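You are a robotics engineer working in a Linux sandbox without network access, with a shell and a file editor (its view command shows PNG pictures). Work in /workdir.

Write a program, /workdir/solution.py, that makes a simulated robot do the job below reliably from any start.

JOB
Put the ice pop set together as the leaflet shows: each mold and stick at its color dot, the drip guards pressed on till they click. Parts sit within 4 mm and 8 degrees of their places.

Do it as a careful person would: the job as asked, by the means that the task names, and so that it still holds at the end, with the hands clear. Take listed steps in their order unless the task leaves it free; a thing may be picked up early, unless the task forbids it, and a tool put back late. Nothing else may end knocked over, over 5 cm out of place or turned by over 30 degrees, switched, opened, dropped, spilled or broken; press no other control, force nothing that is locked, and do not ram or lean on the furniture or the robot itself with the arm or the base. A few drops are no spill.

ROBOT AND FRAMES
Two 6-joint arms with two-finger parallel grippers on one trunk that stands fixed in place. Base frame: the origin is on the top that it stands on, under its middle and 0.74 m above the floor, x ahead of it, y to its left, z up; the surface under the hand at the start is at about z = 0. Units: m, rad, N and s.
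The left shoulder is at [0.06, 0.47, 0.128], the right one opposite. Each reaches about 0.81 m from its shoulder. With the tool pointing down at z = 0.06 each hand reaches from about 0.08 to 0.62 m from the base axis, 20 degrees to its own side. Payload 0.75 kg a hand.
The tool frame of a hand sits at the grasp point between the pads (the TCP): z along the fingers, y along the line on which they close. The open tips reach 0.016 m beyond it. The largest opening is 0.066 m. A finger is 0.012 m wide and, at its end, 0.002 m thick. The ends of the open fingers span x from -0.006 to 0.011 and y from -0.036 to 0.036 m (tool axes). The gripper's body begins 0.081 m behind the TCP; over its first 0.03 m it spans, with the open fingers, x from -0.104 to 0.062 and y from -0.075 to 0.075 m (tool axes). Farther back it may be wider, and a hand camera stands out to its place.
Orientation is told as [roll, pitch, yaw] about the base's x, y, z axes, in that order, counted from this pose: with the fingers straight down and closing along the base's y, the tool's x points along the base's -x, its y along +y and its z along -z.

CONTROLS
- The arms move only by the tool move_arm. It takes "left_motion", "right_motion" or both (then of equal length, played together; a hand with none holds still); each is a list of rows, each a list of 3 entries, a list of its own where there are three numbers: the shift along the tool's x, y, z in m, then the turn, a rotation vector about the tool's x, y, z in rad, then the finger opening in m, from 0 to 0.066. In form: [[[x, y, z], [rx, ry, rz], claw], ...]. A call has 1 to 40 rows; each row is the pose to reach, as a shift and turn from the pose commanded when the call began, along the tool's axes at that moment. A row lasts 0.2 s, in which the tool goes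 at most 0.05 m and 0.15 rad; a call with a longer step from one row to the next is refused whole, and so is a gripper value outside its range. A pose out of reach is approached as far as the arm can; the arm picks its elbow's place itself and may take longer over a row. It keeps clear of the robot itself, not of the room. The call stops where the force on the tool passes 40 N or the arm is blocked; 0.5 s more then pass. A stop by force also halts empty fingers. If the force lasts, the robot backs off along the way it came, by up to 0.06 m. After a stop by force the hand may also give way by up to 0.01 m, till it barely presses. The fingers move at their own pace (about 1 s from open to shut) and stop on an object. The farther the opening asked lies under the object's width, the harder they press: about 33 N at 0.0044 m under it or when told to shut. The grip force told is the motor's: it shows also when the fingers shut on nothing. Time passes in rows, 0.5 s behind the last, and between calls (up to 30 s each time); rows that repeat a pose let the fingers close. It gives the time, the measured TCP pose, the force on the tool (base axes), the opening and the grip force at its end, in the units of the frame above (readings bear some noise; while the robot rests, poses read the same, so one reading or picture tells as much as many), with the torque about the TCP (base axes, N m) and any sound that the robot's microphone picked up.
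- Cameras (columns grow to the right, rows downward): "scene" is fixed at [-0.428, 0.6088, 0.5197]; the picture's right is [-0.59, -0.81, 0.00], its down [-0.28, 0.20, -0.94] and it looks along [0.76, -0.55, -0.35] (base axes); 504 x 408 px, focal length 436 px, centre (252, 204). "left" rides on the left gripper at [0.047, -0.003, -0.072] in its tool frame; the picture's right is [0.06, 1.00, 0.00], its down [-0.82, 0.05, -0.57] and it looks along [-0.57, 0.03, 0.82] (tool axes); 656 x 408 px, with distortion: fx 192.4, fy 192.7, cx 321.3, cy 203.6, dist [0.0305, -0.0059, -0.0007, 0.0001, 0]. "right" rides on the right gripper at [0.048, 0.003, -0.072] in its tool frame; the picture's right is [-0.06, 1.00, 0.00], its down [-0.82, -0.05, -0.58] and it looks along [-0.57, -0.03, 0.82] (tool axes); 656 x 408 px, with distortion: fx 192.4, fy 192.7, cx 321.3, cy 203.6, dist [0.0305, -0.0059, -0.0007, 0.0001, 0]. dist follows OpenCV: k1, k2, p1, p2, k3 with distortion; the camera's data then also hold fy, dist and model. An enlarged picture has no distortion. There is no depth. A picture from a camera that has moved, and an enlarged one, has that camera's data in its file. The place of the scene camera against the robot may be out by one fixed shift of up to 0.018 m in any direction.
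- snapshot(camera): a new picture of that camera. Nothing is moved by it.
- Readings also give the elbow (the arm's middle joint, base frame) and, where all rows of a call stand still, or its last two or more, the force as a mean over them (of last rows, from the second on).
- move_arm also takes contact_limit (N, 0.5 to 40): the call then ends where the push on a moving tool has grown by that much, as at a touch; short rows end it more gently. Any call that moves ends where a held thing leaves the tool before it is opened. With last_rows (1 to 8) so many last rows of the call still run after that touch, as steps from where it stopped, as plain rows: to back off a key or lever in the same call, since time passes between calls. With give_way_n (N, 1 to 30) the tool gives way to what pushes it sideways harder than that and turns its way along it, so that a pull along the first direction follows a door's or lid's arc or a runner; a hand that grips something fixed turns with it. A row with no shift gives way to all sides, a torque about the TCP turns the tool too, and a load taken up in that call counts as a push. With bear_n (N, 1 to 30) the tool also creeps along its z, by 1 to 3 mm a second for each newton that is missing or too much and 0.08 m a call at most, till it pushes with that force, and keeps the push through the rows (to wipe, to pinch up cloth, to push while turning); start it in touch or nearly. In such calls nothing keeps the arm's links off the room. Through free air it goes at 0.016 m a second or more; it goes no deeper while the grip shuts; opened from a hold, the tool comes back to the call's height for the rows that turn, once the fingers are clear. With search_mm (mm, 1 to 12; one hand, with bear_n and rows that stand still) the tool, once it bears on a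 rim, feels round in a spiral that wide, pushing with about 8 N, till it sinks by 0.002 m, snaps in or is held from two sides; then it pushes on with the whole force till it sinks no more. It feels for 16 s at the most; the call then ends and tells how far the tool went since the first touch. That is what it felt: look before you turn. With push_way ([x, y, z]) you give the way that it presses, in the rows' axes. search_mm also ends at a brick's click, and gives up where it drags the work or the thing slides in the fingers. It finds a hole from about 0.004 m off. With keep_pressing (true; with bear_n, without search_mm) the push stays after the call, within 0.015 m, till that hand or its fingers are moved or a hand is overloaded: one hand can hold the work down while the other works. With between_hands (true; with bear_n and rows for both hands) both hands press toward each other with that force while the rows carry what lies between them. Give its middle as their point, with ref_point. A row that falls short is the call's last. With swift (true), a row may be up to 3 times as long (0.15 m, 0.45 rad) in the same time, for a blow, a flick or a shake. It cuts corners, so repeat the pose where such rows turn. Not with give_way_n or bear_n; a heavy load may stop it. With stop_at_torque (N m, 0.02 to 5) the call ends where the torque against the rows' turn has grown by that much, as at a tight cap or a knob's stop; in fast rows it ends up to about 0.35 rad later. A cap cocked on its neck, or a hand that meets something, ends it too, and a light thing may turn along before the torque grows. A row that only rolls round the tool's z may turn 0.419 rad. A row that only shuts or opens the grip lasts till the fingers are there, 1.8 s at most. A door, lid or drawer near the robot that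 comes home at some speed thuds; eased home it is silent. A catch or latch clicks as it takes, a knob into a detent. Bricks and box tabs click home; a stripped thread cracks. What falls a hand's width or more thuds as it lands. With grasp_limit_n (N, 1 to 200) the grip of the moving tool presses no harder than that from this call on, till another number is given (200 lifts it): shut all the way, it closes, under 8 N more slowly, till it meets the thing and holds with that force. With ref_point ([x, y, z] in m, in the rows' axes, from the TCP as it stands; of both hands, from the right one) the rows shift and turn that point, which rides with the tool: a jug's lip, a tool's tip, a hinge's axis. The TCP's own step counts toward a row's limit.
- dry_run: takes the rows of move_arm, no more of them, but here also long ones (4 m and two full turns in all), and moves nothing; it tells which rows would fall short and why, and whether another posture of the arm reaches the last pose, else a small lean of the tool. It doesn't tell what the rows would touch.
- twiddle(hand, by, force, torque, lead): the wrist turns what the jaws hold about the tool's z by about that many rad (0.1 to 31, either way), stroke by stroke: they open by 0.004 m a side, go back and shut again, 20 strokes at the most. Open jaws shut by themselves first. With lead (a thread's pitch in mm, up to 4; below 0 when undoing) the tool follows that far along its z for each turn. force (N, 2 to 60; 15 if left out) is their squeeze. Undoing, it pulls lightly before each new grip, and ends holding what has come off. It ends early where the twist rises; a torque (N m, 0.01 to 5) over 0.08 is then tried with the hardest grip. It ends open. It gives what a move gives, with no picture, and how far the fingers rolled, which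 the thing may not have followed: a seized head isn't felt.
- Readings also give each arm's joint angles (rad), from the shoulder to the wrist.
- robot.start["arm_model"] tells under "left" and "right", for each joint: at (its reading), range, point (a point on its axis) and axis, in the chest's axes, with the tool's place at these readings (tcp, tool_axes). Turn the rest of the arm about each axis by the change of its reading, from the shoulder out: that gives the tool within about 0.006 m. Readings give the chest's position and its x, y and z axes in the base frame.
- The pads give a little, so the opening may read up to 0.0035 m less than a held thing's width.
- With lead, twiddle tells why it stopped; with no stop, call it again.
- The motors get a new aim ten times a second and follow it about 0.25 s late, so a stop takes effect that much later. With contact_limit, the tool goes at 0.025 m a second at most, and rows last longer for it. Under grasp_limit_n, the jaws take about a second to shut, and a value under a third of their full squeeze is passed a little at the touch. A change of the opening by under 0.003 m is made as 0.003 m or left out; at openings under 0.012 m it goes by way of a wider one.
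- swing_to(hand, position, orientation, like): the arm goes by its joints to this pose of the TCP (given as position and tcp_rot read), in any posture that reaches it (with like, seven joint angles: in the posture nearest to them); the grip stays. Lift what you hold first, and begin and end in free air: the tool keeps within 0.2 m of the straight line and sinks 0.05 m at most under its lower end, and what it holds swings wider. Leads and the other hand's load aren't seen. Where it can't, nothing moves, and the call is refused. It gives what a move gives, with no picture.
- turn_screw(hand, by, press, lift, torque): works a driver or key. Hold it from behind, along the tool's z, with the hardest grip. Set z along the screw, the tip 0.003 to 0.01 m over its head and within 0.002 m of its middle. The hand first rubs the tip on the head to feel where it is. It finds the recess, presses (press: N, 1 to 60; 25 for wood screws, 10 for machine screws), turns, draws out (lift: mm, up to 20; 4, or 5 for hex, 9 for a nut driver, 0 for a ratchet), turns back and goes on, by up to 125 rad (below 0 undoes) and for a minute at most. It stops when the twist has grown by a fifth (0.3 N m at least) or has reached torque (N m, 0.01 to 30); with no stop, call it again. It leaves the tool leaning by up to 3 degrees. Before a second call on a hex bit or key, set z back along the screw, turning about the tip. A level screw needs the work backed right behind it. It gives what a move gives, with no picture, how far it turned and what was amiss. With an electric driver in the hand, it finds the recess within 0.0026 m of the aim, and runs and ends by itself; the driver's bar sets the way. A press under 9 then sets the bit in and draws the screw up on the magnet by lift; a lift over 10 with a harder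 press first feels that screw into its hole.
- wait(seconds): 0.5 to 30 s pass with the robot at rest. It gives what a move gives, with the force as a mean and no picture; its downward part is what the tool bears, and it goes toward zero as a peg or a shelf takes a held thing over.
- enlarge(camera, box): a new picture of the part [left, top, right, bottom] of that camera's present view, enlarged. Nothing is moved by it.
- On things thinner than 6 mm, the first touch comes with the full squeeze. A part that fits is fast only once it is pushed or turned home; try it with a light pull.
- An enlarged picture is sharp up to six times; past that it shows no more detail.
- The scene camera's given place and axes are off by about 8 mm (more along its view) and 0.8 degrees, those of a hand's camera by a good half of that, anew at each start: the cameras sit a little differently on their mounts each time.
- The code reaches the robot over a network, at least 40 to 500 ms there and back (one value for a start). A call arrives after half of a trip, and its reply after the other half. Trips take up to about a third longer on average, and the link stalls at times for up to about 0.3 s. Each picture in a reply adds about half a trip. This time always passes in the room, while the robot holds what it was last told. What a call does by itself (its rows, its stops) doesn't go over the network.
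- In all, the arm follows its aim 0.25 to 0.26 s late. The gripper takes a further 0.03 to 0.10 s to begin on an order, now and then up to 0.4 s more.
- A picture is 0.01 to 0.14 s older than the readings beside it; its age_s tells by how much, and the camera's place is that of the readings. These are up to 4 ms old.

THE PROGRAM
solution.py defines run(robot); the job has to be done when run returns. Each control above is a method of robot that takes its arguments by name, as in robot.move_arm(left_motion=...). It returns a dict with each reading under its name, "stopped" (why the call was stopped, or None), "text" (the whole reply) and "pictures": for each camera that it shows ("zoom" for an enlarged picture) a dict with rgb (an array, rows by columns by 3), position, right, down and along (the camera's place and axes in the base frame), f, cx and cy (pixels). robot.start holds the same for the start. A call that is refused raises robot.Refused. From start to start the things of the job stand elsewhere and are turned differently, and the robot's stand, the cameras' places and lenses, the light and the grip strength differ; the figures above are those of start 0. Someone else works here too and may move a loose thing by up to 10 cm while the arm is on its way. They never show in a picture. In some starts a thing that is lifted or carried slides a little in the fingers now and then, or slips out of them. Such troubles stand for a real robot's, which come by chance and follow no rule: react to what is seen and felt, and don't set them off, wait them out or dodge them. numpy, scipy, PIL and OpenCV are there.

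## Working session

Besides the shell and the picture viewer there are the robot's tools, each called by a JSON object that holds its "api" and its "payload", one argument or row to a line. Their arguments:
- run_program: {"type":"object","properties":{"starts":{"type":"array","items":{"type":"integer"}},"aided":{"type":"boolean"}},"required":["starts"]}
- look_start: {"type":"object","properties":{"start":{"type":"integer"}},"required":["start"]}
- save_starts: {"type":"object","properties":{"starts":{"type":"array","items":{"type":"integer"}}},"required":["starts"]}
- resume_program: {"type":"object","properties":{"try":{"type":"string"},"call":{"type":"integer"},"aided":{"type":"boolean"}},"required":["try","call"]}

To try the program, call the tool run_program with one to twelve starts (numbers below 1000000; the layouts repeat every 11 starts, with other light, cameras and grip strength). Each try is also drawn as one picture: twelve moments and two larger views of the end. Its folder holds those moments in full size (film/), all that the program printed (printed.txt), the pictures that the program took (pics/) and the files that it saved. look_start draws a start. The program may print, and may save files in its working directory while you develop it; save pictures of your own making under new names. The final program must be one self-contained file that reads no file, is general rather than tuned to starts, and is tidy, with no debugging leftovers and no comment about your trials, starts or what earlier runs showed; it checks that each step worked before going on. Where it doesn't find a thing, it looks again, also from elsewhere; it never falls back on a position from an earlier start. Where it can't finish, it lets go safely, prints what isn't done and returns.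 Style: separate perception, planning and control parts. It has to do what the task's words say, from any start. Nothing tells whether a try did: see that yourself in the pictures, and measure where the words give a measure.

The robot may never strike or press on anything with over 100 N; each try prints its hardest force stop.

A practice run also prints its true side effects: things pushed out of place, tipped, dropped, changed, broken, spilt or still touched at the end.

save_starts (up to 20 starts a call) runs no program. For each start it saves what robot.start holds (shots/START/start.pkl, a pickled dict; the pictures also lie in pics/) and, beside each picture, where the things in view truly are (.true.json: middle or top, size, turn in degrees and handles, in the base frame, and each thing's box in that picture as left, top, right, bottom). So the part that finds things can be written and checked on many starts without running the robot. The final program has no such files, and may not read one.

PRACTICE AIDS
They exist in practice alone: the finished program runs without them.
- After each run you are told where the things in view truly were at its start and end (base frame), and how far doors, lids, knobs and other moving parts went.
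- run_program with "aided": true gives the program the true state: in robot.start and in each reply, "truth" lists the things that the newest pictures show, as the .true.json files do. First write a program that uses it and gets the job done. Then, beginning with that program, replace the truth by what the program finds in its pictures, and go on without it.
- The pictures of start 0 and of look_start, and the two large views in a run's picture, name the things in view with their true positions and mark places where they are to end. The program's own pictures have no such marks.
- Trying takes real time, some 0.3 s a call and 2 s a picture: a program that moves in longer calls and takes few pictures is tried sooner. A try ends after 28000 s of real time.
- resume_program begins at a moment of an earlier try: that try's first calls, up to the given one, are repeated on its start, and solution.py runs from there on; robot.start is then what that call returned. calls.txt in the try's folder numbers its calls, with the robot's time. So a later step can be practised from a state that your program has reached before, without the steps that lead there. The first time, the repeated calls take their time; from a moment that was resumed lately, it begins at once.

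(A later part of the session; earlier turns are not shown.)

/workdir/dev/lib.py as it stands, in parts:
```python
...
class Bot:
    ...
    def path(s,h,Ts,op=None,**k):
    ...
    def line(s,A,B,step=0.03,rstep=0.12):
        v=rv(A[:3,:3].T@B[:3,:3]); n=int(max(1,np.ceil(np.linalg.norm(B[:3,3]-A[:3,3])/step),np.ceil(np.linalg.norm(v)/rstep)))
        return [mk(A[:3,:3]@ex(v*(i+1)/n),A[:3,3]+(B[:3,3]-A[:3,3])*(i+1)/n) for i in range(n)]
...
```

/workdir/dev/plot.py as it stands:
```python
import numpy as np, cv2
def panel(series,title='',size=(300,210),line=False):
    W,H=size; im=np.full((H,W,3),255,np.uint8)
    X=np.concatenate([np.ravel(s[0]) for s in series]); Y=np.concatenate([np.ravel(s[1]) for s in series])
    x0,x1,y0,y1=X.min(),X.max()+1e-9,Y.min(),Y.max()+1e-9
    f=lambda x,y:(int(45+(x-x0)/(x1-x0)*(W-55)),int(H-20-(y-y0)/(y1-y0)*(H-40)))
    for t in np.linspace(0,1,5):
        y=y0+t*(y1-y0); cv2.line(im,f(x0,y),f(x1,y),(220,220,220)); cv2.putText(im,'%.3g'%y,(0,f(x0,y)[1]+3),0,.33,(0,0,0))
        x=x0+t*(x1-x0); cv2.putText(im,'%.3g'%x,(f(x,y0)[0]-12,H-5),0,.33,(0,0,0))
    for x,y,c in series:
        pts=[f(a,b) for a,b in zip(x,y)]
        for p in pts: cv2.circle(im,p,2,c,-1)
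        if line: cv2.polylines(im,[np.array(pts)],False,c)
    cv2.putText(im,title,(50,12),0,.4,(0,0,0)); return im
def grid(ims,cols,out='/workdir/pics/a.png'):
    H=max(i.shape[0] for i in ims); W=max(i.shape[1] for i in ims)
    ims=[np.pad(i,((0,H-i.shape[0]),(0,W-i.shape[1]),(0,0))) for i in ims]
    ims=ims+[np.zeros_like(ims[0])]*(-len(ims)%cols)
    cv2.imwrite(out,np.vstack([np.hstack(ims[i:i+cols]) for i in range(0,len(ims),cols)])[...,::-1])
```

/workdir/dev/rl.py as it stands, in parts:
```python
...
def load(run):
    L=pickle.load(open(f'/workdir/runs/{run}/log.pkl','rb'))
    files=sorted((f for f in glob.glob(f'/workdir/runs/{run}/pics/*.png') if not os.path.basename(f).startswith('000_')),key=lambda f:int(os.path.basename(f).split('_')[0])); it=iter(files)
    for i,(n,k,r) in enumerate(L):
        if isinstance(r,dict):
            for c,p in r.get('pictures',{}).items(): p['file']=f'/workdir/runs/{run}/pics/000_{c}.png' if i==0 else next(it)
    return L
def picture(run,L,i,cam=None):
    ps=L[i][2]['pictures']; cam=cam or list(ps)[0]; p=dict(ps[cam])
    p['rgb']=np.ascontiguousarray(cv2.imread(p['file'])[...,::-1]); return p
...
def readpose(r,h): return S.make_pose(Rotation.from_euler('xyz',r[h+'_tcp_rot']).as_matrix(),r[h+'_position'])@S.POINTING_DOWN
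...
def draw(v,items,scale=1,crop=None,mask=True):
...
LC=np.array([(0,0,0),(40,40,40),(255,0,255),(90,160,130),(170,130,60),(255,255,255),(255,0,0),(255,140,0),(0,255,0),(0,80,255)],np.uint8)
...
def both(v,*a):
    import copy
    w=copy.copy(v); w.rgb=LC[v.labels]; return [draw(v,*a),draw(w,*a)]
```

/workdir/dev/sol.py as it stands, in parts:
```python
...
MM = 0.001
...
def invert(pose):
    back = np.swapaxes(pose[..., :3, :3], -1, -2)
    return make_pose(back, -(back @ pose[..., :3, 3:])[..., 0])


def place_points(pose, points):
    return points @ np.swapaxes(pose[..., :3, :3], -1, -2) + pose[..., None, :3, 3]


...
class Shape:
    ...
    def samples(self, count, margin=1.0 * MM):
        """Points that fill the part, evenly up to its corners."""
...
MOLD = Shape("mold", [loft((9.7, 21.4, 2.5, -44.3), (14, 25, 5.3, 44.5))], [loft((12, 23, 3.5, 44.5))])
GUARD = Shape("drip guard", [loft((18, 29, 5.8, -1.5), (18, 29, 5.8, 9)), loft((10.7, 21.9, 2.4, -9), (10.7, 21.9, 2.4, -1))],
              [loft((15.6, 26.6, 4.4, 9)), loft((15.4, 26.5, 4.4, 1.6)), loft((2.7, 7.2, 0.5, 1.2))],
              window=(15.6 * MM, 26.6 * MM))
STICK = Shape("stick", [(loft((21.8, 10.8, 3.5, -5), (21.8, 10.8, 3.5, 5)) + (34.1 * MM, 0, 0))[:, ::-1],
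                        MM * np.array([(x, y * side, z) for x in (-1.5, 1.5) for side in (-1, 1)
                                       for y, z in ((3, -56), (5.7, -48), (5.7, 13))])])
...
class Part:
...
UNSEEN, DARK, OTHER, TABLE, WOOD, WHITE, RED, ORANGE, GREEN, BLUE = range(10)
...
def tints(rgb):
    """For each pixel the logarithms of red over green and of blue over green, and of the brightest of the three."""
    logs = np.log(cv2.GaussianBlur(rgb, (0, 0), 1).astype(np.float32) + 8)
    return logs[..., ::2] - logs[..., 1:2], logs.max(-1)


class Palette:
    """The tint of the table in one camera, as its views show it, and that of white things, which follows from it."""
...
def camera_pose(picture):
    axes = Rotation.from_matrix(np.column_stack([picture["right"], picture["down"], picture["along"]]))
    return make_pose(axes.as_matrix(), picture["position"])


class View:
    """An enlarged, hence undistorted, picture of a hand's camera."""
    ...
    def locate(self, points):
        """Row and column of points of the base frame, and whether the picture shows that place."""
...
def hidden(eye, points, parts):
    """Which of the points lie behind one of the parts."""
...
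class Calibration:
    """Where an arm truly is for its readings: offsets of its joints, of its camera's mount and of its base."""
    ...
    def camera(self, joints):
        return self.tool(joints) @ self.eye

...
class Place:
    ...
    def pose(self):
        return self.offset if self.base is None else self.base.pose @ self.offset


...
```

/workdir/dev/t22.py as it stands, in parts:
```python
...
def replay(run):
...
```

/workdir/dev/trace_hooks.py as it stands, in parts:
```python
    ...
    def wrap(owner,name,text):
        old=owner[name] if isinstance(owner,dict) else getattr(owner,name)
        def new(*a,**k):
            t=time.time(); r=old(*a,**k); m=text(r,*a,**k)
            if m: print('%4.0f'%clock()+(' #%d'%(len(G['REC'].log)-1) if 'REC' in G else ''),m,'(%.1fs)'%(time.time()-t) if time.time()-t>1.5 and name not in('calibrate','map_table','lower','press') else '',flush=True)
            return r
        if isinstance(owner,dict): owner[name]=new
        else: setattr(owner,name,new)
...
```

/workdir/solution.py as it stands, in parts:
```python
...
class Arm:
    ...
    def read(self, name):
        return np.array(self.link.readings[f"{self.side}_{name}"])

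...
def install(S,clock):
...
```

```bash
cd /workdir; cut -c1-170 runs/021_start4/printed.txt | head -150
```

```text
  74 #34 mapped 16 views 
  84 #38 identify stand at 567 -359 9: 535 -352 13 tilt 1 q0.32 f0.86 a0.38 c0.42 n159 views 1 
  84 #38   stand q0.34 f0.85 a0.37 n168 
  84 #38 identify stand at 567 -359 9: 525 -349 11 tilt 4 q0.28 f0.78 a0.43 c0.42 n136 views 1 
  84 #38   stand q0.32 f0.82 a0.28 n161 
 103 #43 identify stand at -63 525 9: -63 525 9 tilt 0 q0.00 f0.00 a0.00 n0 views 1 
 103 #43   stand q0.32 f0.92 a0.20 n129 
 103 #43 identify stand at -63 525 9: -102 537 10 tilt 1 q0.18 f0.95 a0.66 c0.42 n68 views 1 
 103 #43   stand q0.21 f0.93 a0.65 n90 
 119 #48 identify stand at 301 -40 9: 286 -47 15 tilt 6 q0.92 f0.92 a0.65 c0.99 n376 views 1 
 119 #48   stand q0.90 f0.92 a0.65 n367 
 119 #48 identify stand at 301 -40 9: 325 -67 10 tilt 3 q0.40 f0.94 a0.52 c0.81 n214 views 1 
 119 #48   stand q0.40 f0.95 a0.43 n212 
 123 #50   stand q0.90 f0.92 a0.67 n408 
 126 #52   stand q0.88 f0.94 a0.70 n427 
 135 #54   stand q0.85 f0.94 a0.72 n461 
 140 #56   stand q0.89 f0.95 a0.70 n426 
 145 #58   stand q0.85 f0.90 a0.54 n400 
 150 #60   stand q0.83 f0.87 a0.54 n324 
 157 #62   stand q0.93 f0.89 a0.66 n440 
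 157 #62   misfits 1.7 0.9 1.3 0.9 2.5 1.0 0.6 
 172 #66   stand q0.95 f0.83 a0.36 n364 
 178 #68   stand q0.91 f0.88 a0.66 n492 
 184 #70   stand q0.81 f0.89 a0.58 n357 
 188 #72   stand q0.95 f0.86 a0.48 n392 
 195 #74   stand q0.92 f0.88 a0.56 n502 
 200 #76   stand q0.91 f0.82 a0.62 n499 
 205 #78   stand q0.94 f0.88 a0.65 n469 
 205 #78   misfits 1.7 0.9 1.3 0.9 2.5 1.0 0.6 1.1 1.1 1.2 0.9 1.1 2.1 1.1 
 216 #82 identify red mold at 280 281 52: 280 275 53 tilt 1 q0.88 f0.89 a0.72 c1.00 n269 views 2 (2.1s)
 224 #84 identify orange mold at 266 27 12: 246 65 32 tilt 119 q0.68 f0.96 a0.72 c1.00 n159 views 2 (1.8s)
 231 #86 identify orange mold at 266 27 12: 249 67 32 tilt 114 q0.57 f0.94 a0.74 c0.96 n203 views 3 (2.7s)
 238 #88 identify orange mold at 266 27 12: 247 68 31 tilt 112 q0.54 f0.96 a0.78 c0.99 n265 views 4 (3.7s)
 238 #88 identify orange mold at 239 -3 12: 262 24 23 tilt 89 q0.46 f0.99 a0.69 c0.97 n59 views 2 
 252 #91 identify orange mold at 239 -3 12: 259 27 24 tilt 90 q0.39 f0.99 a0.77 c0.96 n89 views 3 (2.5s)
 259 #93 identify orange mold at 239 -3 12: 255 26 15 tilt 103 q0.43 f0.99 a0.76 c0.93 n119 views 4 (2.8s)
 259 #93 identify orange mold at 244 67 26: 245 81 26 tilt 69 q0.88 f0.99 a0.81 c0.99 n333 views 3 (2.6s)
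 275 #96 identify green mold at 349 151 52: 351 153 54 tilt 0 q0.93 f0.92 a0.71 c0.99 n210 views 2 (1.8s)
 285 #100 identify blue mold at 196 205 52: 200 205 53 tilt 1 q0.77 f0.70 a0.52 c1.00 n208 views 2 (1.9s)
 285 #100 identify red stick at 260 35 42: 260 35 42 tilt 0 q0.00 f0.00 a0.00 n0 views 3 
 285 #100 identify red stick at 273 56 23: 273 56 23 tilt 0 q0.00 f0.00 a0.00 n0 views 3 
 298 #105 identify red stick at 355 -315 64: 354 -318 64 tilt 2 q0.74 f0.72 a0.58 c1.00 n86 views 2 
 302 #107 identify red stick at 355 -315 64: 353 -318 64 tilt 1 q0.70 f0.74 a0.64 c0.99 n131 views 3 (1.7s)
 308 #109 identify red stick at 355 -315 64: 353 -318 64 tilt 1 q0.65 f0.77 a0.68 c0.99 n185 views 4 (2.3s)
 308 #109 identify orange stick at 355 -320 64: 353 -318 64 tilt 1 q0.63 f0.99 a0.68 c0.93 n140 views 3 
 308 #109 identify orange stick at 355 -320 64: 353 -318 64 tilt 1 q0.63 f0.99 a0.68 c0.93 n140 views 3 
 308 #109 identify orange stick at 355 -320 64: 353 -318 64 tilt 1 q0.66 f0.99 a0.68 c0.94 n182 views 4 (1.9s)
 308 #109 identify green stick at 355 -320 64: 355 -320 64 tilt 0 q0.00 f0.00 a0.00 n0 views 3 
 308 #109 identify green stick at 355 -255 64: 354 -256 64 tilt 2 q0.81 f0.86 a0.70 c0.99 n159 views 2 (1.6s)
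 308 #109 identify blue stick at 360 -390 64: 353 -383 65 tilt 1 q0.67 f0.71 a0.62 c1.00 n144 views 3 (1.6s)
 308 #109 identify blue stick at 360 -390 64: 353 -383 65 tilt 1 q0.67 f0.71 a0.62 c1.00 n144 views 3 (1.7s)
 308 #109 identify blue stick at 360 -390 64: 353 -383 65 tilt 1 q0.66 f0.75 a0.67 c1.00 n198 views 4 (2.6s)
 328 #111 identify drip guard at 241 -375 17: 237 -375 25 tilt 178 q0.73 f0.94 a0.82 c0.97 n169 views 2 (2.7s)
 334 #113 identify drip guard at 241 -375 17: 237 -375 17 tilt 0 q0.73 f0.97 a0.83 c0.94 n441 views 3 (4.5s)
 344 #115 identify drip guard at 244 -451 13: 248 -443 18 tilt 1 q0.76 f0.96 a0.79 c0.97 n331 views 2 (3.3s)
 344 #115 identify drip guard at 254 -260 17: 249 -258 17 tilt 1 q0.71 f0.95 a0.83 c0.98 n301 views 2 (3.3s)
 356 #117 identify drip guard at 254 -260 17: 249 -256 17 tilt 3 q0.65 f0.98 a0.89 c0.99 n411 views 3 (5.1s)
 364 #119 identify drip guard at 254 -260 17: 249 -257 17 tilt 0 q0.68 f0.99 a0.92 c0.97 n570 views 4 (6.9s)
 364 #119 identify drip guard at 255 -329 17: 248 -319 17 tilt 1 q0.70 f0.98 a0.89 c0.97 n427 views 3 (4.9s)
 364 #119 identify drip guard at 255 -329 17: 248 -319 17 tilt 1 q0.70 f0.98 a0.89 c0.97 n427 views 3 (5.1s)
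 364 #119 plan orange mold slot 1 right w50 grasp-tilt 42 cost 1.5  
 390 #121   refit orange mold q0.83 f0.89 a0.66 n130 d -0.1 0.1 -0.1 deg 0.0 -0.3 -0.9 
 408 #129   in hand q0.93 f0.99 a0.73 n79 d 0.7 -0.1 0.7 deg -0.5 0.1 -0.3 
 408 #129   refit stand q0.91 f0.91 a0.22 n85 d 0.4 -0.0 -0.5 deg 0.0 0.0 0.0 
 421 #137   in hand q0.93 f0.99 a0.69 n73 d 0.3 0.0 -0.1 deg -0.0 -0.6 0.2 
 425 #140   refit orange mold q0.78 f0.93 a0.70 n122 d 1.2 -0.2 0.2 deg 0.0 0.1 0.0 
 425 #140 plan red mold slot 0 left w50 grasp-tilt 42 cost 1.6  
 436 #143   refit red mold q0.83 f0.95 a0.71 n129 d 0.4 0.7 0.3 deg -0.3 -0.3 -0.6 
 452 #151   in hand q0.93 f0.99 a0.70 n95 d -0.4 0.1 -0.5 deg 0.2 -0.9 -0.1 
 452 #151   refit stand q0.84 f0.88 a0.12 n38 d -0.1 0.3 0.0 deg 0.0 0.0 0.3 
 465 #159   in hand q0.90 f0.72 a0.46 n33 d -0.1 -0.0 -0.1 deg -0.2 -0.1 -0.0 
 469 #162   refit red mold q0.89 f0.95 a0.60 n93 d -1.6 -0.1 -0.2 deg -0.0 0.0 -0.6 
 469 #162 plan green mold slot 2 left w28 grasp-tilt 0 cost 0.1  
 475 #164   refit green mold q0.89 f0.84 a0.51 n106 d 0.5 0.1 -0.2 deg -0.3 -0.5 -0.2 
 489 #172   in hand q0.94 f0.80 a0.47 n49 d -0.5 0.7 0.1 deg 0.1 1.0 -0.1 
 489 #172   refit stand q0.85 f0.94 a0.61 n251 d -1.7 -0.3 -0.2 deg -0.1 0.0 -0.2 
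 500 #179   in hand q0.93 f0.95 a0.52 n40 d -0.1 -0.0 -0.3 deg -0.1 0.0 0.2 
 505 #182   refit green mold q0.81 f0.79 a0.48 n97 d -0.1 0.4 -0.5 deg 0.0 0.1 0.7 
 505 #182 plan blue mold slot 3 left w28 grasp-tilt 0 cost 0.1  
 509 #184   refit blue mold q0.88 f0.65 a0.37 n104 d 1.4 0.5 0.3 deg 0.1 -1.3 0.1 
 523 #192   in hand q0.92 f0.74 a0.45 n48 d -0.4 -0.1 -0.7 deg 0.1 0.7 -0.5 
 523 #192   refit stand q0.86 f0.95 a0.56 n183 d 0.1 -0.3 -0.1 deg -0.2 -0.1 0.1 
 537 #201   in hand q0.88 f0.95 a0.52 n40 d -0.0 -0.0 0.1 deg -0.0 0.1 -0.0 
 541 #204   refit blue mold q0.86 f0.85 a0.52 n103 d -0.2 0.5 0.5 deg -0.1 -0.1 0.2 
 541 #204 plan drip guard slot 3 right w36 grasp-tilt 0 cost 0.5  (6.2s)
 560 #207   refit drip guard q0.83 f0.97 a0.75 n171 d 0.3 0.7 -0.0 deg 1.2 -0.2 -0.0 
 575 #215   in hand q0.89 f0.81 a0.61 n132 d 0.1 1.2 -0.0 deg -0.7 0.0 0.1 
 575 #215   refit stand q0.92 f0.92 a0.55 n188 d -0.4 0.9 -0.4 deg -0.0 0.1 -0.1 
 575 #215   refit blue mold q0.87 f0.72 a0.31 n68 d 0.5 -0.3 -0.0 deg -0.0 0.0 0.1 
 586 #222   in hand q0.91 f0.98 a0.61 n135 d 0.0 0.1 0.2 deg 0.3 -0.1 -0.1 
 590 #225   refit drip guard q0.82 f0.99 a0.48 n167 d -0.1 -0.2 0.1 deg 0.1 -0.0 0.1 
 594 #227   refit stand q0.95 f0.93 a0.45 n150 d 0.0 -0.9 -0.9 deg -0.0 0.0 0.1 
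 594 #227   refit drip guard q0.91 f0.99 a0.66 n132 d 0.2 -0.7 0.1 deg 0.0 0.0 -0.3 
 606 #236   press right True force [ 7.2 16.7 22.2] 
 609 #237 plan drip guard slot 2 right w36 grasp-tilt 0 cost 0.5  (3.3s)
 618 #239   refit drip guard q0.83 f0.97 a0.75 n171 d -0.0 -0.1 0.5 deg -0.5 -1.3 -0.1 
 636 #247   in hand q0.88 f0.65 a0.40 n132 d -0.1 0.6 -0.9 deg 0.7 1.1 -0.4 
 636 #247   refit stand q0.92 f0.83 a0.48 n245 d 0.3 0.4 -0.3 deg -0.0 0.0 -0.1 
 636 #247   refit green mold q0.83 f0.60 a0.22 n71 d 0.3 0.2 0.1 deg -0.0 0.0 -0.8 
 650 #256   in hand q0.91 f0.98 a0.57 n135 d -0.0 -0.2 0.4 deg -0.4 0.6 0.1 
 654 #259   refit drip guard q0.78 f0.99 a0.43 n160 d 0.3 1.0 0.3 deg -0.0 -0.0 -0.2 
 658 #261   refit stand q0.98 f0.96 a0.41 n161 d -0.1 -0.0 -0.8 deg 0.0 -0.1 0.1 
 658 #261   refit drip guard q0.89 f0.99 a0.66 n129 d 0.3 -0.1 0.3 deg -0.0 -0.1 -0.2 
 667 #267   press right True force [ 2.3  6.5 24.2] 
 670 #268 plan drip guard slot 1 right w36 grasp-tilt 0 cost 1.2  
 675 #270   refit drip guard q0.83 f0.99 a0.77 n171 d 0.0 0.6 0.6 deg 1.3 1.4 -0.1 
 689 #278   in hand q0.88 f0.90 a0.52 n130 d 0.1 0.5 -0.2 deg -1.4 -0.9 -0.0 
 689 #278   refit stand q0.92 f0.91 a0.51 n226 d -0.2 0.0 -0.6 deg -0.0 -0.0 -0.1 
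 689 #278   refit orange mold q0.82 f0.58 a0.26 n70 d -1.0 -0.1 -0.4 deg -0.0 -0.0 -0.6 
 703 #287   in hand q0.89 f0.97 a0.59 n132 d 0.0 0.0 0.1 deg 0.2 -0.5 0.1 
 707 #290   refit drip guard q0.76 f0.97 a0.38 n154 d 0.1 0.0 -0.1 deg 0.1 0.1 0.0 
 714 #292   refit stand q0.93 f0.97 a0.57 n241 d -0.2 0.6 -0.1 deg -0.0 0.2 0.0 
 714 #292   refit drip guard q0.84 f0.99 a0.29 n124 d -0.1 0.2 0.5 deg -0.1 -0.0 -0.2 
 721 #297   press right True force [ 3.3  3.5 18.4] 
 724 #298 plan drip guard slot 0 right w36 grasp-tilt 0 cost 1.1  
 731 #300   refit drip guard q0.91 f0.91 a0.70 n187 d -0.4 -0.8 0.4 deg -1.2 -0.2 -0.2 
 745 #308   in hand q0.85 f0.87 a0.65 n125 d -0.2 0.2 -0.1 deg 0.8 0.5 -0.2 
 745 #308   refit stand q0.88 f0.89 a0.32 n186 d 0.2 -0.9 -0.1 deg -0.1 0.1 -0.0 
 745 #308   refit red mold q0.86 f0.60 a0.21 n77 d 2.8 0.2 -0.3 deg 0.0 0.0 0.1 
 759 #317   in hand q0.90 f0.98 a0.56 n131 d 0.0 -0.0 0.1 deg -0.2 0.4 0.2 
 763 #320   refit drip guard q0.81 f0.95 a0.45 n166 d 0.3 0.1 0.4 deg -0.1 0.0 0.2 
 768 #322   refit stand q0.92 f0.95 a0.21 n119 d 0.2 0.6 -0.1 deg -0.0 -0.0 0.2 
 768 #322   refit drip guard q0.89 f0.97 a0.60 n130 d -0.3 -0.4 0.5 deg 0.0 -0.0 -0.3 
 775 #327   press right True force [ 2.   1.9 17.9] 
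 778 #328 plan blue stick slot 3 right w10 grasp-tilt 15 cost 0.5  
 784 #330   refit blue stick q0.78 f0.89 a0.67 n50 d 0.1 -0.6 -0.9 deg -0.5 -0.5 1.6 
 800 #338   in hand q0.88 f0.98 a0.67 n34 d 0.2 -5.2 -1.3 deg -5.8 -0.1 -0.5 
 800 #338   refit stand q0.90 f0.89 a0.43 n243 d 0.3 -0.1 -0.1 deg -0.0 0.3 -0.1 
 800 #338   refit drip guard q0.76 f0.99 a0.53 n163 d -0.1 0.5 -0.4 deg -0.2 -0.0 -0.0 
Trouble: the part does not go in.
 822 #349   in hand q0.85 f0.98 a0.68 n12 d 0.2 -21.7 -1.9 deg -37.5 -0.3 0.1 
 822 #349   refit stand q0.86 f0.93 a0.50 n226 d 0.1 -1.2 -0.0 deg -0.0 0.1 -0.5 
 822 #349   refit drip guard q0.39 f0.72 a0.25 n82 d 1.4 3.4 0.2 deg 0.0 -0.0 -0.4 
Trouble: the drip guard is not where it was.
Trouble: there is no place for the blue stick as it is held.
Trouble: there is no place for the blue stick as it is held.
Trouble: there is no place for the blue stick as it is held.
Trouble: there is no place for the blue stick as it is held.
Trouble: there is no place for the blue stick as it is held.
Trouble: there is no place for the blue stick as it is held.
Trouble: there is no place for the blue stick as it is held.
Trouble: there is no place for the blue stick as it is held.
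Trouble: there is no place for the blue stick as it is held.
Trouble: there is no place for the blue stick as it is held.
Trouble: there is no place for the blue stick as it is held.
Trouble: there is no place for the blue stick as it is held.
Trouble: there is no place for the blue stick as it is held.
Trouble: there is no place for the blue stick as it is held.
Trouble: there is no place for the blue stick as it is held.
Trouble: there is no place for the blue stick as it is held.
```

View /workdir/runs/021_start4/film.png

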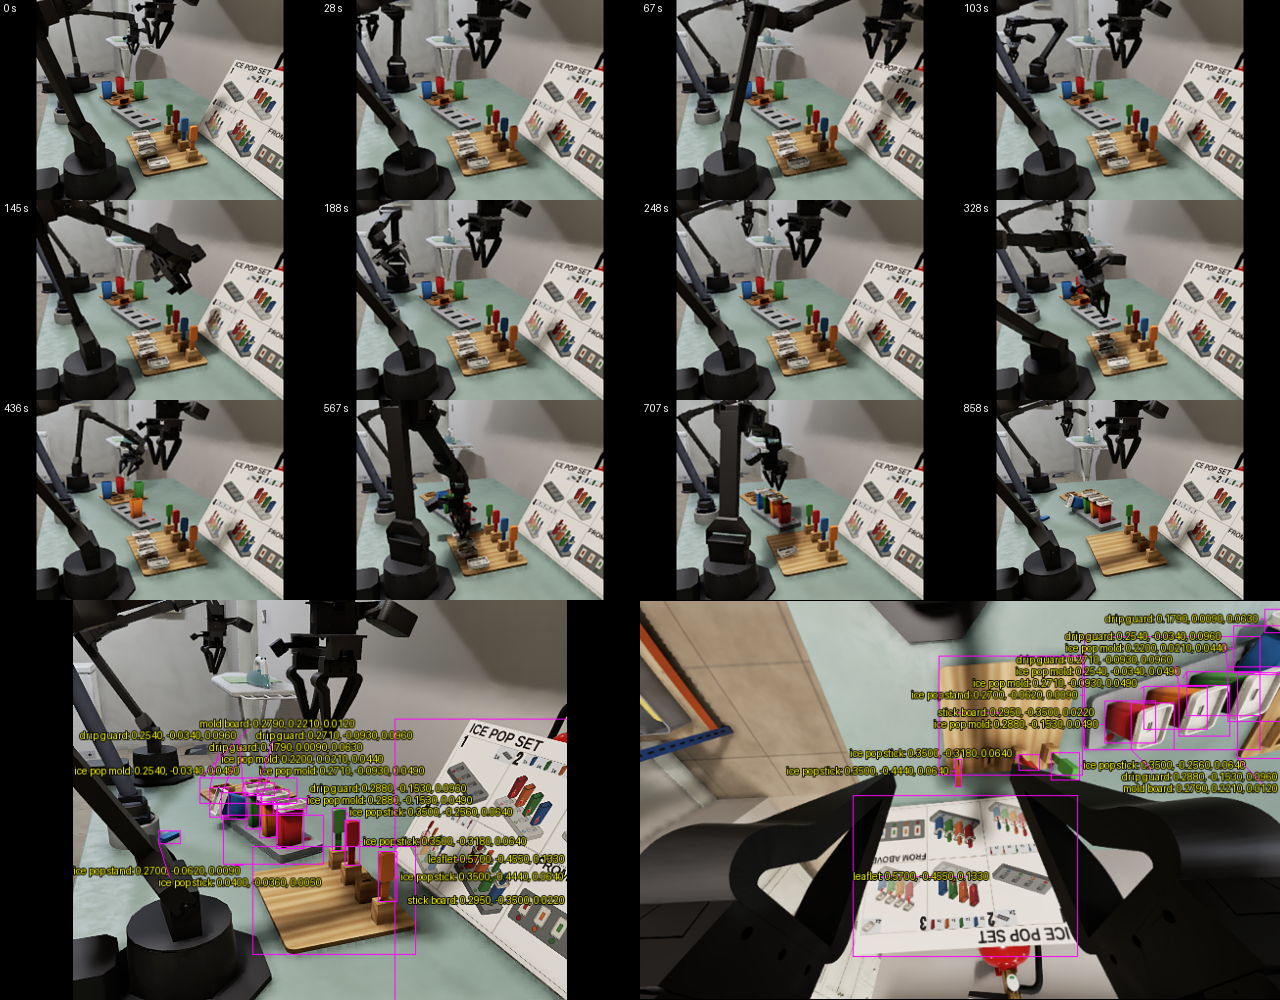

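```bash
cd /workdir; cat > dev/replay.py <<'EOF'
"""replays a real run with the code it ran (or with the present one while the calls agree); stores each fit with its view.
usage: replay.py RUN [last call]  -> runs/RUN/fits.pkl (list of dict(call,kind,shape,colour,prior,pose,q,side,joints,opening,errors,known))"""
import sys, pickle, numpy as np, types, rl
class End(BaseException): pass
class Refused(Exception): pass
class Replay:
    Refused=Refused
    def __init__(s,run,last=10**9): s.run=run; s.L=rl.load(run); s.i=0; s.last=last; s.start=s.full(0)
    def full(s,i):
        r=dict(s.L[i][2]); r['pictures']={c:rl.picture(s.run,s.L,i,c) for c in r.get('pictures',{})}; return r
    def __getattr__(s,name):
        def call(**k):
            s.i+=1
            if s.i>=len(s.L) or s.i>s.last: raise End()
            n,kk,r=s.L[s.i]
            if n!=name or list(k)!=list(kk): print('DIVERGES at',s.i,n,name); raise End()
            if isinstance(r,str): raise Refused(r)
            return s.full(s.i)
        return call
def module(run):
    text=open(f'/workdir/runs/{run}/solution.py').read().split('\ndef install(')[0]; M=types.ModuleType('ran'); sys.modules['ran']=M; exec(compile(text,'ran','exec'),vars(M)); return M
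EOF
cd dev; python - <<'EOF'
import rl,numpy as np,cv2
from plot import grid
L=rl.load('021_start4')
for i in range(328,356):
    n,k,r=L[i]
    if n=='move_arm':
        h='right' if 'right_motion' in k else 'left'
        print(i,h,len(k[h+'_motion']),r['clock'],r[h+'_position'],np.round(r[h+'_wrist_force'],1),r[h+'_opening'],r[h+'_grasp_force'],r['stopped'],r.get('heard'),[(t['name'],t['centre'],t.get('tilt')) for t in r.get('truth') or []][:0])
    else: print(i,n,k)
ims=[rl.picture('021_start4',L,i)['rgb'] for i in (330,338,349)]
grid(ims,2,'/workdir/pics/a.png')
print([t for t in L[338][2]['truth'] if 'stick' in t['name'] or 'guard' in t['name']])
EOF
```

```text
328 right 11 778.0 [0.2931, -0.1508, 0.1567] [-1.2 -1.8 -1.9] 0.0101 0.0 None None []
329 right 21 783.8 [0.3422, -0.3865, 0.1538] [ 1.2  1.3 -1.6] 0.0221 0.0 None None []
330 enlarge {'camera': 'right', 'box': [130, 0, 526, 246]}
331 right 6 785.7 [0.3451, -0.3858, 0.1401] [-0.4  0.7  4.8] 0.0221 0.0 None None []
332 right 7 787.7 [0.3506, -0.3847, 0.1176] [-0.3 -0.5  5.2] 0.0221 0.1 None None []
333 right 6 789.4 [0.3519, -0.3855, 0.1093] [ 1.2 -0.1  5.6] 0.0221 0.0 None None []
334 right 1 790.6 [0.3522, -0.3853, 0.1086] [-2.1  0.5  6.3] 0.0088 30.6 None None []
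335 right 15 794.2 [0.3511, -0.3872, 0.1575] [ 1.5  1.3 -6.2] 0.0088 30.3 None None []
336 right 1 795.0 [0.3512, -0.3872, 0.1578] [ 0.5  0.5 -6.6] 0.0088 29.7 None None []
337 right 21 799.8 [0.2367, 0.0247, 0.2196] [-2.3 -7.1 -6.6] 0.0088 29.9 None None []
338 enlarge {'camera': 'right', 'box': [130, 0, 526, 246]}
339 right 7 802.0 [0.2386, 0.0257, 0.2144] [ -6.4 -18.6  -8.5] 0.0088 30.1 None None []
340 right 5 803.6 [0.2387, 0.025, 0.2131] [ 4.7 15.6  3.5] 0.0088 29.9 None None []
341 right 5 805.1 [0.2384, 0.0252, 0.2083] [ 6.8 22.1  5.6] 0.0088 30.0 None None []
342 right 5 806.7 [0.2384, 0.0252, 0.2069] [ 6.1 22.7  6.3] 0.0088 30.0 None None []
343 right 5 808.3 [0.2385, 0.0266, 0.2027] [ -2.6 -10.5  -3.2] 0.0088 30.4 None None []
344 right 6 810.1 [0.2375, 0.0277, 0.1979] [ 5.5 20.7  6.5] 0.0088 29.7 None None []
345 right 20 814.7 [0.2391, 0.027, 0.1417] [-0.9  1.7 11.9] 0.0088 30.3 None None []
346 right 19 819.1 [0.2397, 0.0257, 0.2161] [ -5.8 -17.9  -7.8] 0.0088 30.0 None None []
347 right 1 819.9 [0.2398, 0.0258, 0.2161] [ -5.6 -16.8  -6.7] 0.0088 30.8 None None []
348 right 7 822.0 [0.2367, 0.0267, 0.2206] [0.3 4.1 0.8] 0.0088 30.1 None None []
349 enlarge {'camera': 'right', 'box': [130, 0, 526, 246]}
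350 right 1 823.1 [0.2367, 0.0267, 0.2206] [1.  5.6 2.9] 0.0088 29.7 None None []
351 right 1 824.0 [0.2368, 0.0267, 0.2206] [1.1 4.9 2.2] 0.0088 29.3 None None []
352 right 1 824.8 [0.2368, 0.0267, 0.2206] [0.5 5.2 1.2] 0.0088 30.4 None None []
353 right 1 825.7 [0.2368, 0.0267, 0.2207] [0.8 4.9 2.5] 0.0088 29.6 None None []
354 right 1 826.5 [0.2368, 0.0267, 0.2207] [1.1 2.8 1.7] 0.0088 30.4 None None []
355 right 1 827.4 [0.2368, 0.0267, 0.2207] [0.9 4.2 1.3] 0.0088 30.0 None None []
[{'name': 'ice pop stick', 'centre': [0.35, -0.318, 0.064], 'size': [0.01, 0.022, 0.112], 'yaw': -90.0, 'tilt': 1, 'foot_top_z': [0.008, 0.12]}, {'name': 'ice pop stick', 'centre': [0.35, -0.444, 0.064], 'size': [0.01, 0.022, 0.112], 'yaw': -90.0, 'tilt': 1, 'foot_top_z': [0.008, 0.12]}, {'name': 'ice pop stick', 'centre': [0.35, -0.256, 0.064], 'size': [0.01, 0.022, 0.112], 'yaw': -90.0, 'tilt': 1, 'foot_top_z': [0.008, 0.12]}, {'name': 'ice pop stick', 'centre': [0.233, 0.023, 0.173], 'size': [0.01, 0.022, 0.112], 'yaw': -73.0, 'tilt': 1, 'foot_top_z': [0.117, 0.229]}, {'name': 'drip guard', 'centre': [0.235, 0.024, 0.096], 'size': [0.036, 0.058, 0.018], 'yaw': -74.0, 'tilt': 0, 'foot_top_z': [0.087, 0.105]}, {'name': 'drip guard', 'centre': [0.27, -0.094, 0.096], 'size': [0.036, 0.058, 0.018], 'yaw': -74.0, 'tilt': 0, 'foot_top_z': [0.087, 0.105]}, {'name': 'drip guard', 'centre': [0.288, -0.154, 0.096], 'size': [0.036, 0.058, 0.018], 'yaw': 106.0, 'tilt': 0, 'foot_top_z': [0.087, 0.105]}, {'name': 'drip guard', 'centre': [0.253, -0.034, 0.096], 'size': [0.036, 0.058, 0.018], 'yaw': 107.0, 'tilt': 0, 'foot_top_z': [0.087, 0.105]}, {'name': 'stick board', 'centre': [0.295, -0.35, 0.022], 'size': [0.24, 0.2, 0.043], 'yaw': -90.0, 'tilt': 0, 'foot_top_z': [0.0, 0.043]}]
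```

View /workdir/pics/a.png

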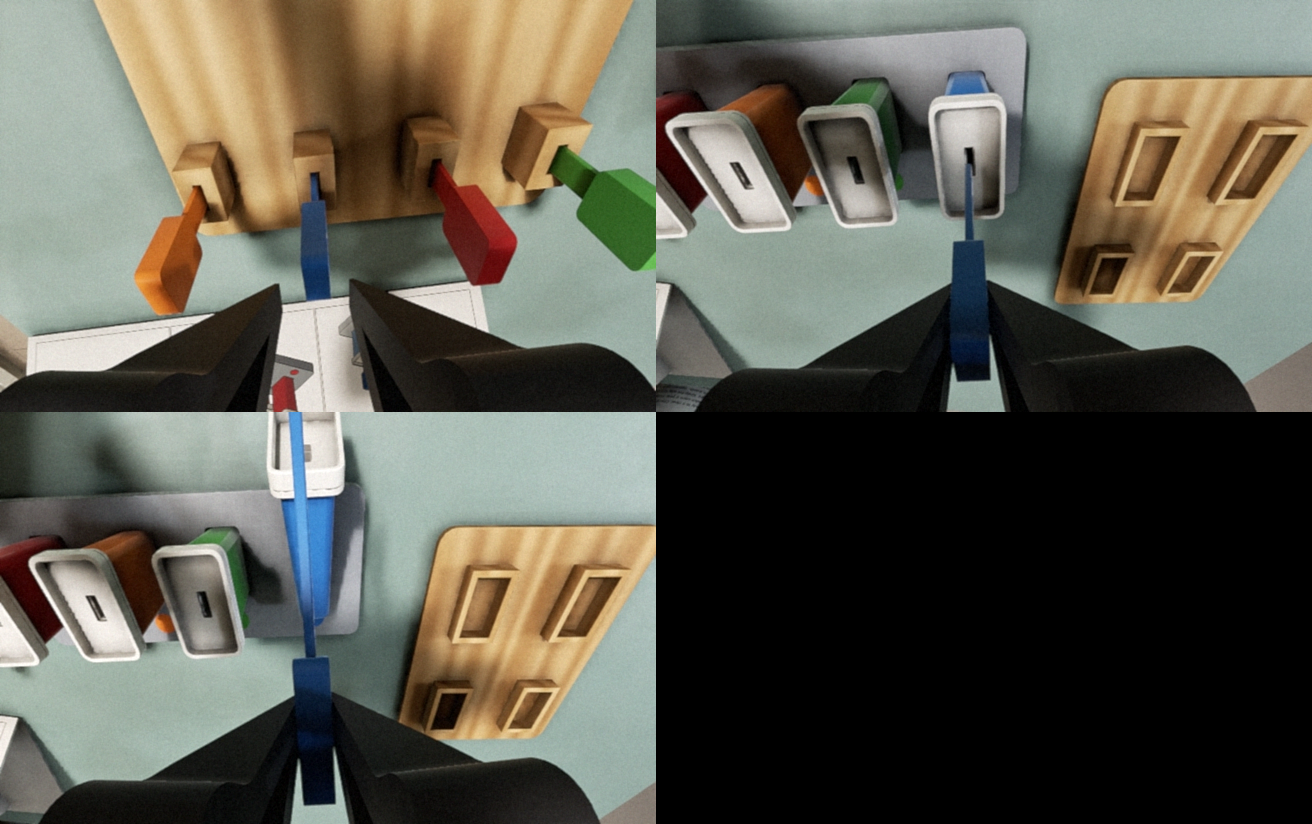

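```bash
cd /workdir/dev; cat >> trace_hooks.py <<'EOF'
    def pack(p): return (p.shape.name,p.colour,p.pose.copy(),p.slot)
    def vpack(v): c=v.calibration; return dict(call=v.call,side=c.side,joints=v.joints,opening=v.opening,errors=c.errors.copy(),table=c.palette.table,white=c.palette.white)
    def note(kind,r,views,part,known,**k):
        if 'REC' in G: G['REC'].notes.append(dict(kind=kind,pose=r.pose,q=r.quality,views=[vpack(v) for v in views],part=part,known=[pack(p) for p in known],call=len(G['REC'].log)-1,**k))
    wrap(G['Arm'],'look',lambda r,*a,**k:setattr(r,'call',len(G['REC'].log)-1 if 'REC' in G else 0))
    wrap(G,'fit_in_hand',lambda r,v,p,pads,known,*a,**k:note('hand',r,[v],pack(p),known,pads=pads))
    wrap(G,'refit',lambda r,p,v,known,*a,**k:note('refit',r,[v],pack(p),known))
    wrap(G['Finder'],'identify',lambda r,s,sup,spot:note('identify',r,s.views,(s.shape.name,s.colour,G['shift'](*spot),None),s.known,sup=sup[G['length'](sup[:,:2]-spot[:2])<.08]))
EOF
cat >> replay.py <<'EOF'
if __name__=='__main__':
    import trace_hooks, io, contextlib
    run=sys.argv[1]; M=module(run); R=Replay(run)
    class Rec:
        notes=[]
        @property
        def log(s): return range(R.i+1)
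    M.REC=Rec(); trace_hooks.install(M,lambda:0)
    try:
        with contextlib.redirect_stdout(io.StringIO()) as out: M.run(R)
    except End: pass
    print(R.i,len(R.L),out.getvalue()[-300:]); pickle.dump(Rec.notes,open(f'/workdir/runs/{run}/notes.pkl','wb'))
EOF
cat >> rl.py <<'EOF'
class Run:
    """a traced real run: notes with their views and parts, rebuilt with the present code"""
    def __init__(s,run):
        s.run=run=os.path.basename(sorted(glob.glob(f'/workdir/runs/{run}*'))[0]); s.L=load(run); s.notes=pickle.load(open(f'/workdir/runs/{run}/notes.pkl','rb')); st=s.L[0][2]
        s.mount={h:S.invert(readpose(st,h))@S.camera_pose(st['pictures'][h]) for h in S.SIDES}
    def view(s,d):
        pal=S.Palette(); pal.table,pal.white=d['table'],d['white']
        v=S.View(picture(s.run,s.L,d['call']),S.Calibration(d['side'],s.mount[d['side']],pal,d['errors']),d['joints'],d['opening']); v.call=d['call']; return v
    def part(s,p): return S.Part({x.name:x for x in (S.STAND,S.MOLD,S.GUARD,S.STICK)}[p[0]],*p[1:])
    def open(s,n): return [s.view(d) for d in n['views']],s.part(n['part']),[s.part(p) for p in n['known']]
    def at(s,call,kind=None,name=None): return [n for n in s.notes if n['call']==call and kind in(None,n['kind']) and name in(None,n['part'][0])]
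    def truth(s,call,name): return [t for t in s.L[call][2].get('truth') or [] if name in t['name']]
EOF
export OMP_NUM_THREADS=1 OPENBLAS_NUM_THREADS=1; time python replay.py 021_start4; python - <<'EOF'
import rl,numpy as np,cv2
from sol import *
from plot import grid
R=rl.Run('021'); n=R.at(338,'hand')[0]; (v,),p,k=R.open(n)
a=rl.draw(v,[(STICK,p.pose)],3,(330,900)); b=rl.draw(v,[(STICK,n['pose'])],3,(330,900))
c=cv2.resize(v.rgb,None,fx=3,fy=3,interpolation=cv2.INTER_CUBIC)[324:,775:1105]
w=cv2.resize(rl.LC[v.labels],None,fx=3,fy=3,interpolation=cv2.INTER_NEAREST)[324:,775:1105]
grid([a,b,c,w],4,'/workdir/pics/a.png')
EOF
```

```text
378 379 held.
Trouble: there is no place for the blue stick as it is held.
Trouble: there is no place for the blue stick as it is held.
Not done: no drip guard sits at the blue dot; no stick sits at the red dot; no stick sits at the orange dot; no stick sits at the green dot; no stick sits at the blue dot.

real	2m9.884s
user	2m9.187s
sys	0m0.564s
```

View /workdir/pics/a.png

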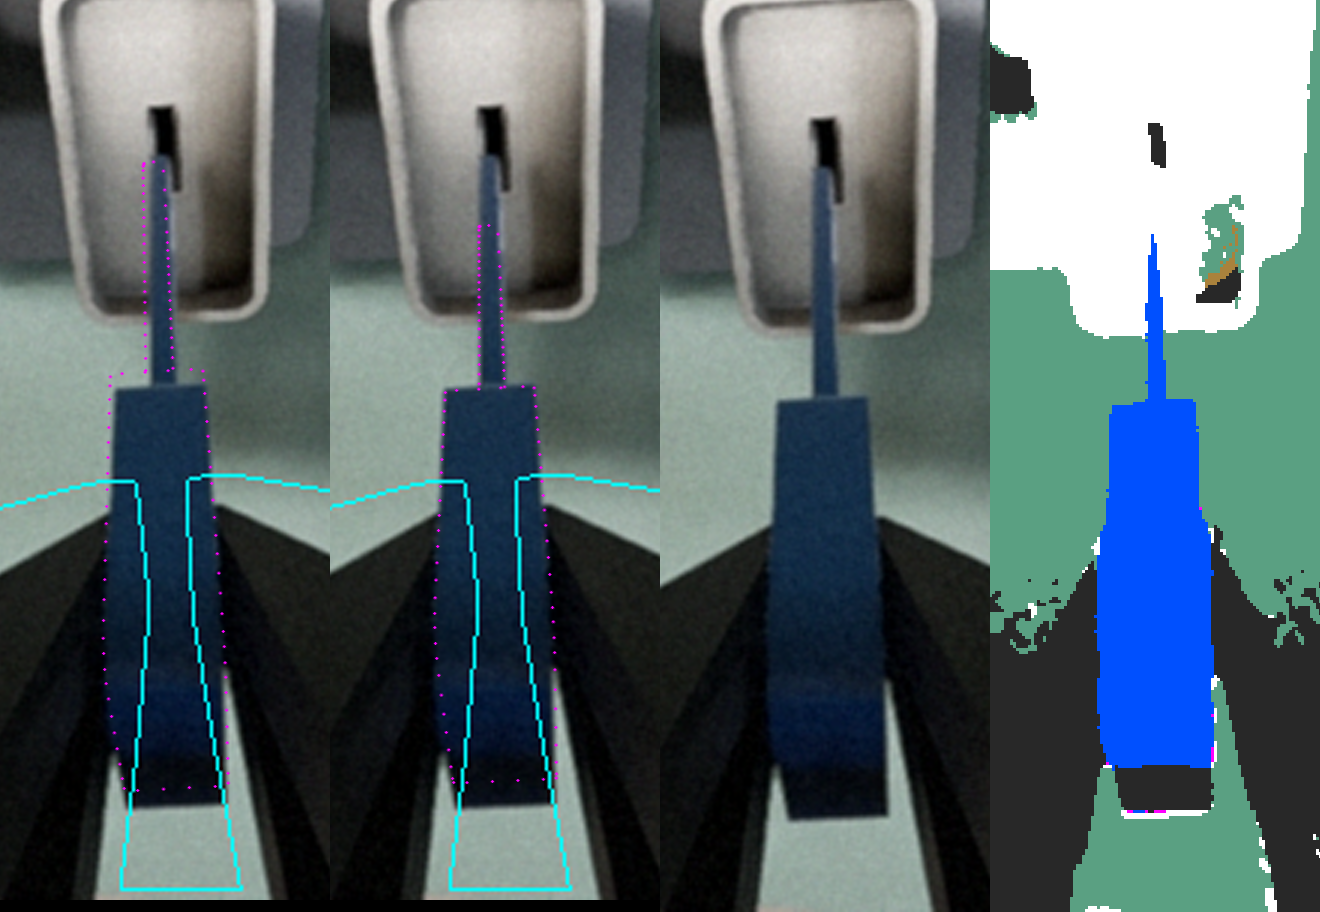

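```bash
cd /workdir; for r in runs/015_start2* runs/021*; do echo $r $(stat -c %y $r/printed.txt $r/solution.py $r/film.png| cut -c12-19) $(tail -1 $r/printed.txt); done; cd dev; python - <<'EOF'
import rl,numpy as np,cv2
from sol import *
from plot import grid
R=rl.Run('021'); ims=[]
n=R.at(109,'identify')[0]; V,p,k=R.open(n)
for v in V: ims+=rl.both(v,[(STICK,n['pose'])],1.5,(330,330))
n=R.at(119,'identify')[0]; V,p,k=R.open(n)
for v in V: ims+=[rl.draw(v,[(GUARD,n['pose'])],2.5,(330,330))]
grid(ims,4,'/workdir/pics/a.png')
EOF
```

```text
runs/015_start22 01:45:13 01:41:38 00:00:00 calls 101 real 214 s in calls 213 s
runs/015_start23 01:45:14 01:41:38 00:00:00 calls 103 real 215 s in calls 215 s
runs/015_start28 01:45:38 01:41:43 00:00:00 calls 101 real 234 s in calls 233 s
runs/021_start4 03:43:24 03:22:24 00:00:00 calls 379 real 1258 s in calls 1126 s
```

View /workdir/pics/a.png

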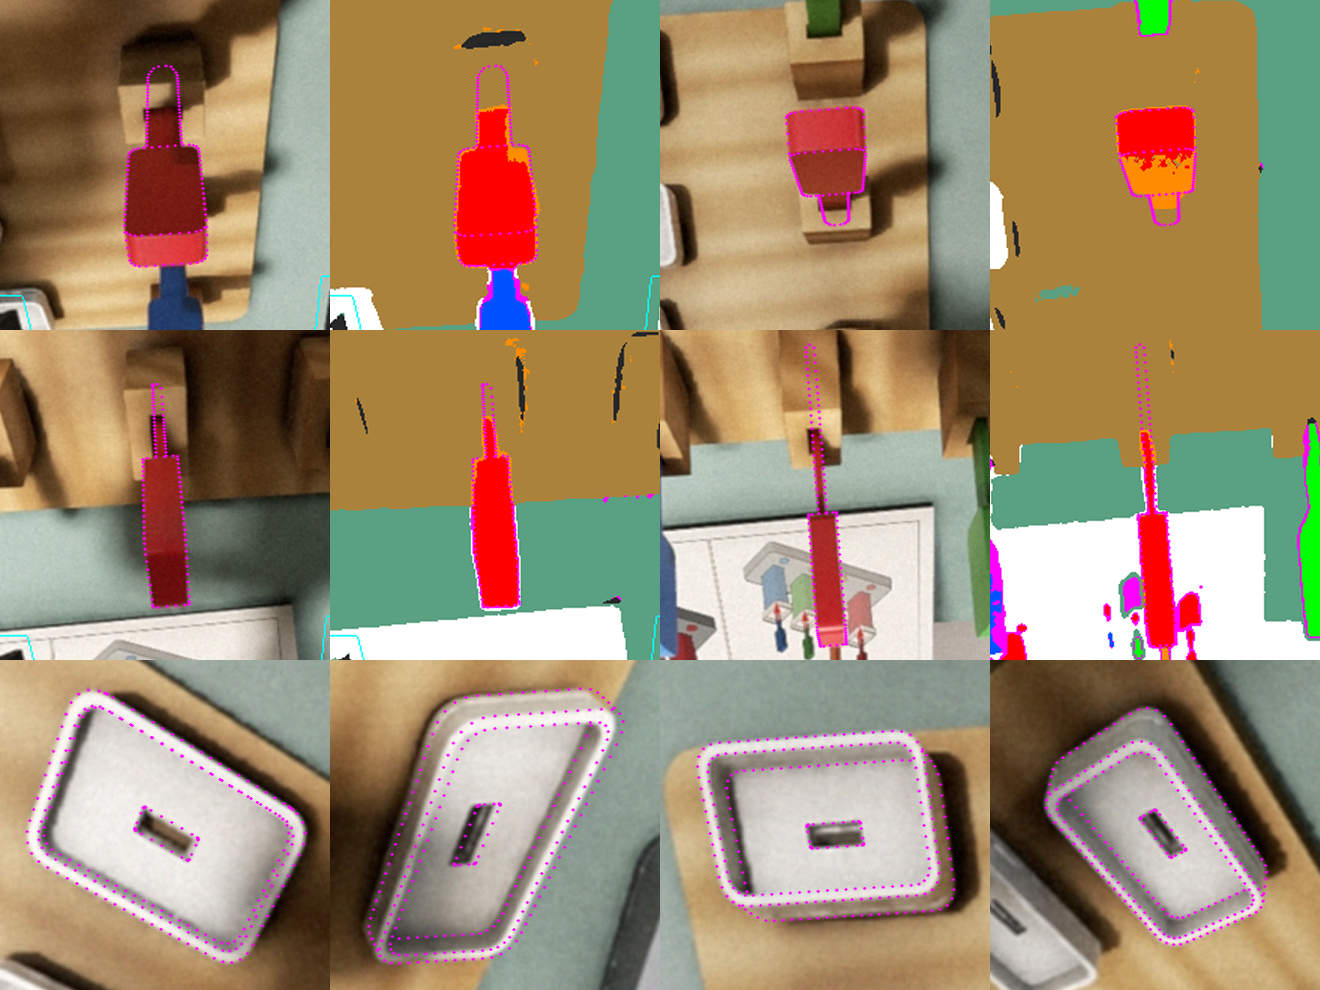

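```bash
cd /workdir/dev; cat > t41.py <<'EOF'
import rl,numpy as np,cv2,sys
from sol import *
from plot import grid
pts={c:[] for c in (RED,ORANGE,GREEN,BLUE)}
for run in sys.argv[1:]:
  R=rl.Run(run)
  for n in R.notes:
    if n['q']<.64 or n['part'][1] not in pts or n['kind']=='hand' and n['part'][0]=='stick': continue
    V,p,k=R.open(n)
    if run=='021' and p.shape is STICK and p.colour==ORANGE: continue
    P=place_points(n['pose'],p.shape.samples(60,2.5*MM) if p.shape is MOLD else STICK.filling[STICK.filling[:,2]>.016]*(.5,.8,.95))
    for v in V:
        r,c,s=v.locate(P); s&=~hidden(v.camera[:3,3],P,k); t,l=tints(v.rgb); pts[p.colour].append(np.c_[t[r[s],c[s]]-v.calibration.palette.white,l[r[s],c[s]]])
im=np.full((800,1000,3),255,np.uint8); f=lambda r,b:(int(400+r*300),int(400-b*300))
for r in np.arange(-1.3,2,.01):
    for b in np.arange(-1.3,1.3,.01):
        pass
for a in np.arange(-1,2.1,.5): cv2.line(im,f(a,-2),f(a,2),(220,220,220)); cv2.line(im,f(-2,a-.5),f(2,a-.5),(220,220,220)); cv2.putText(im,'%.1f'%a,f(a,0),0,.4,0)
for c,L in pts.items():
    for r,b,l in np.vstack(L): cv2.circle(im,f(r,b),1,tuple(int(x) for x in rl.LC[c]*(1 if l>4 else .5)),-1)
cv2.line(im,f(.35,.1-.175),f(2,.1-1),0); cv2.line(im,f(-.25,.18),f(-.25,2),0); cv2.line(im,f(-.25,.18),f(-2,.18),0); cv2.line(im,f(-.2,-.3),f(-2,-.3),0); cv2.line(im,f(-.2,-.3),f(-.2,-2),0)
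grid([im],1,'/workdir/pics/a.png')
EOF
python t41.py 021
```

```text
(no output)
```

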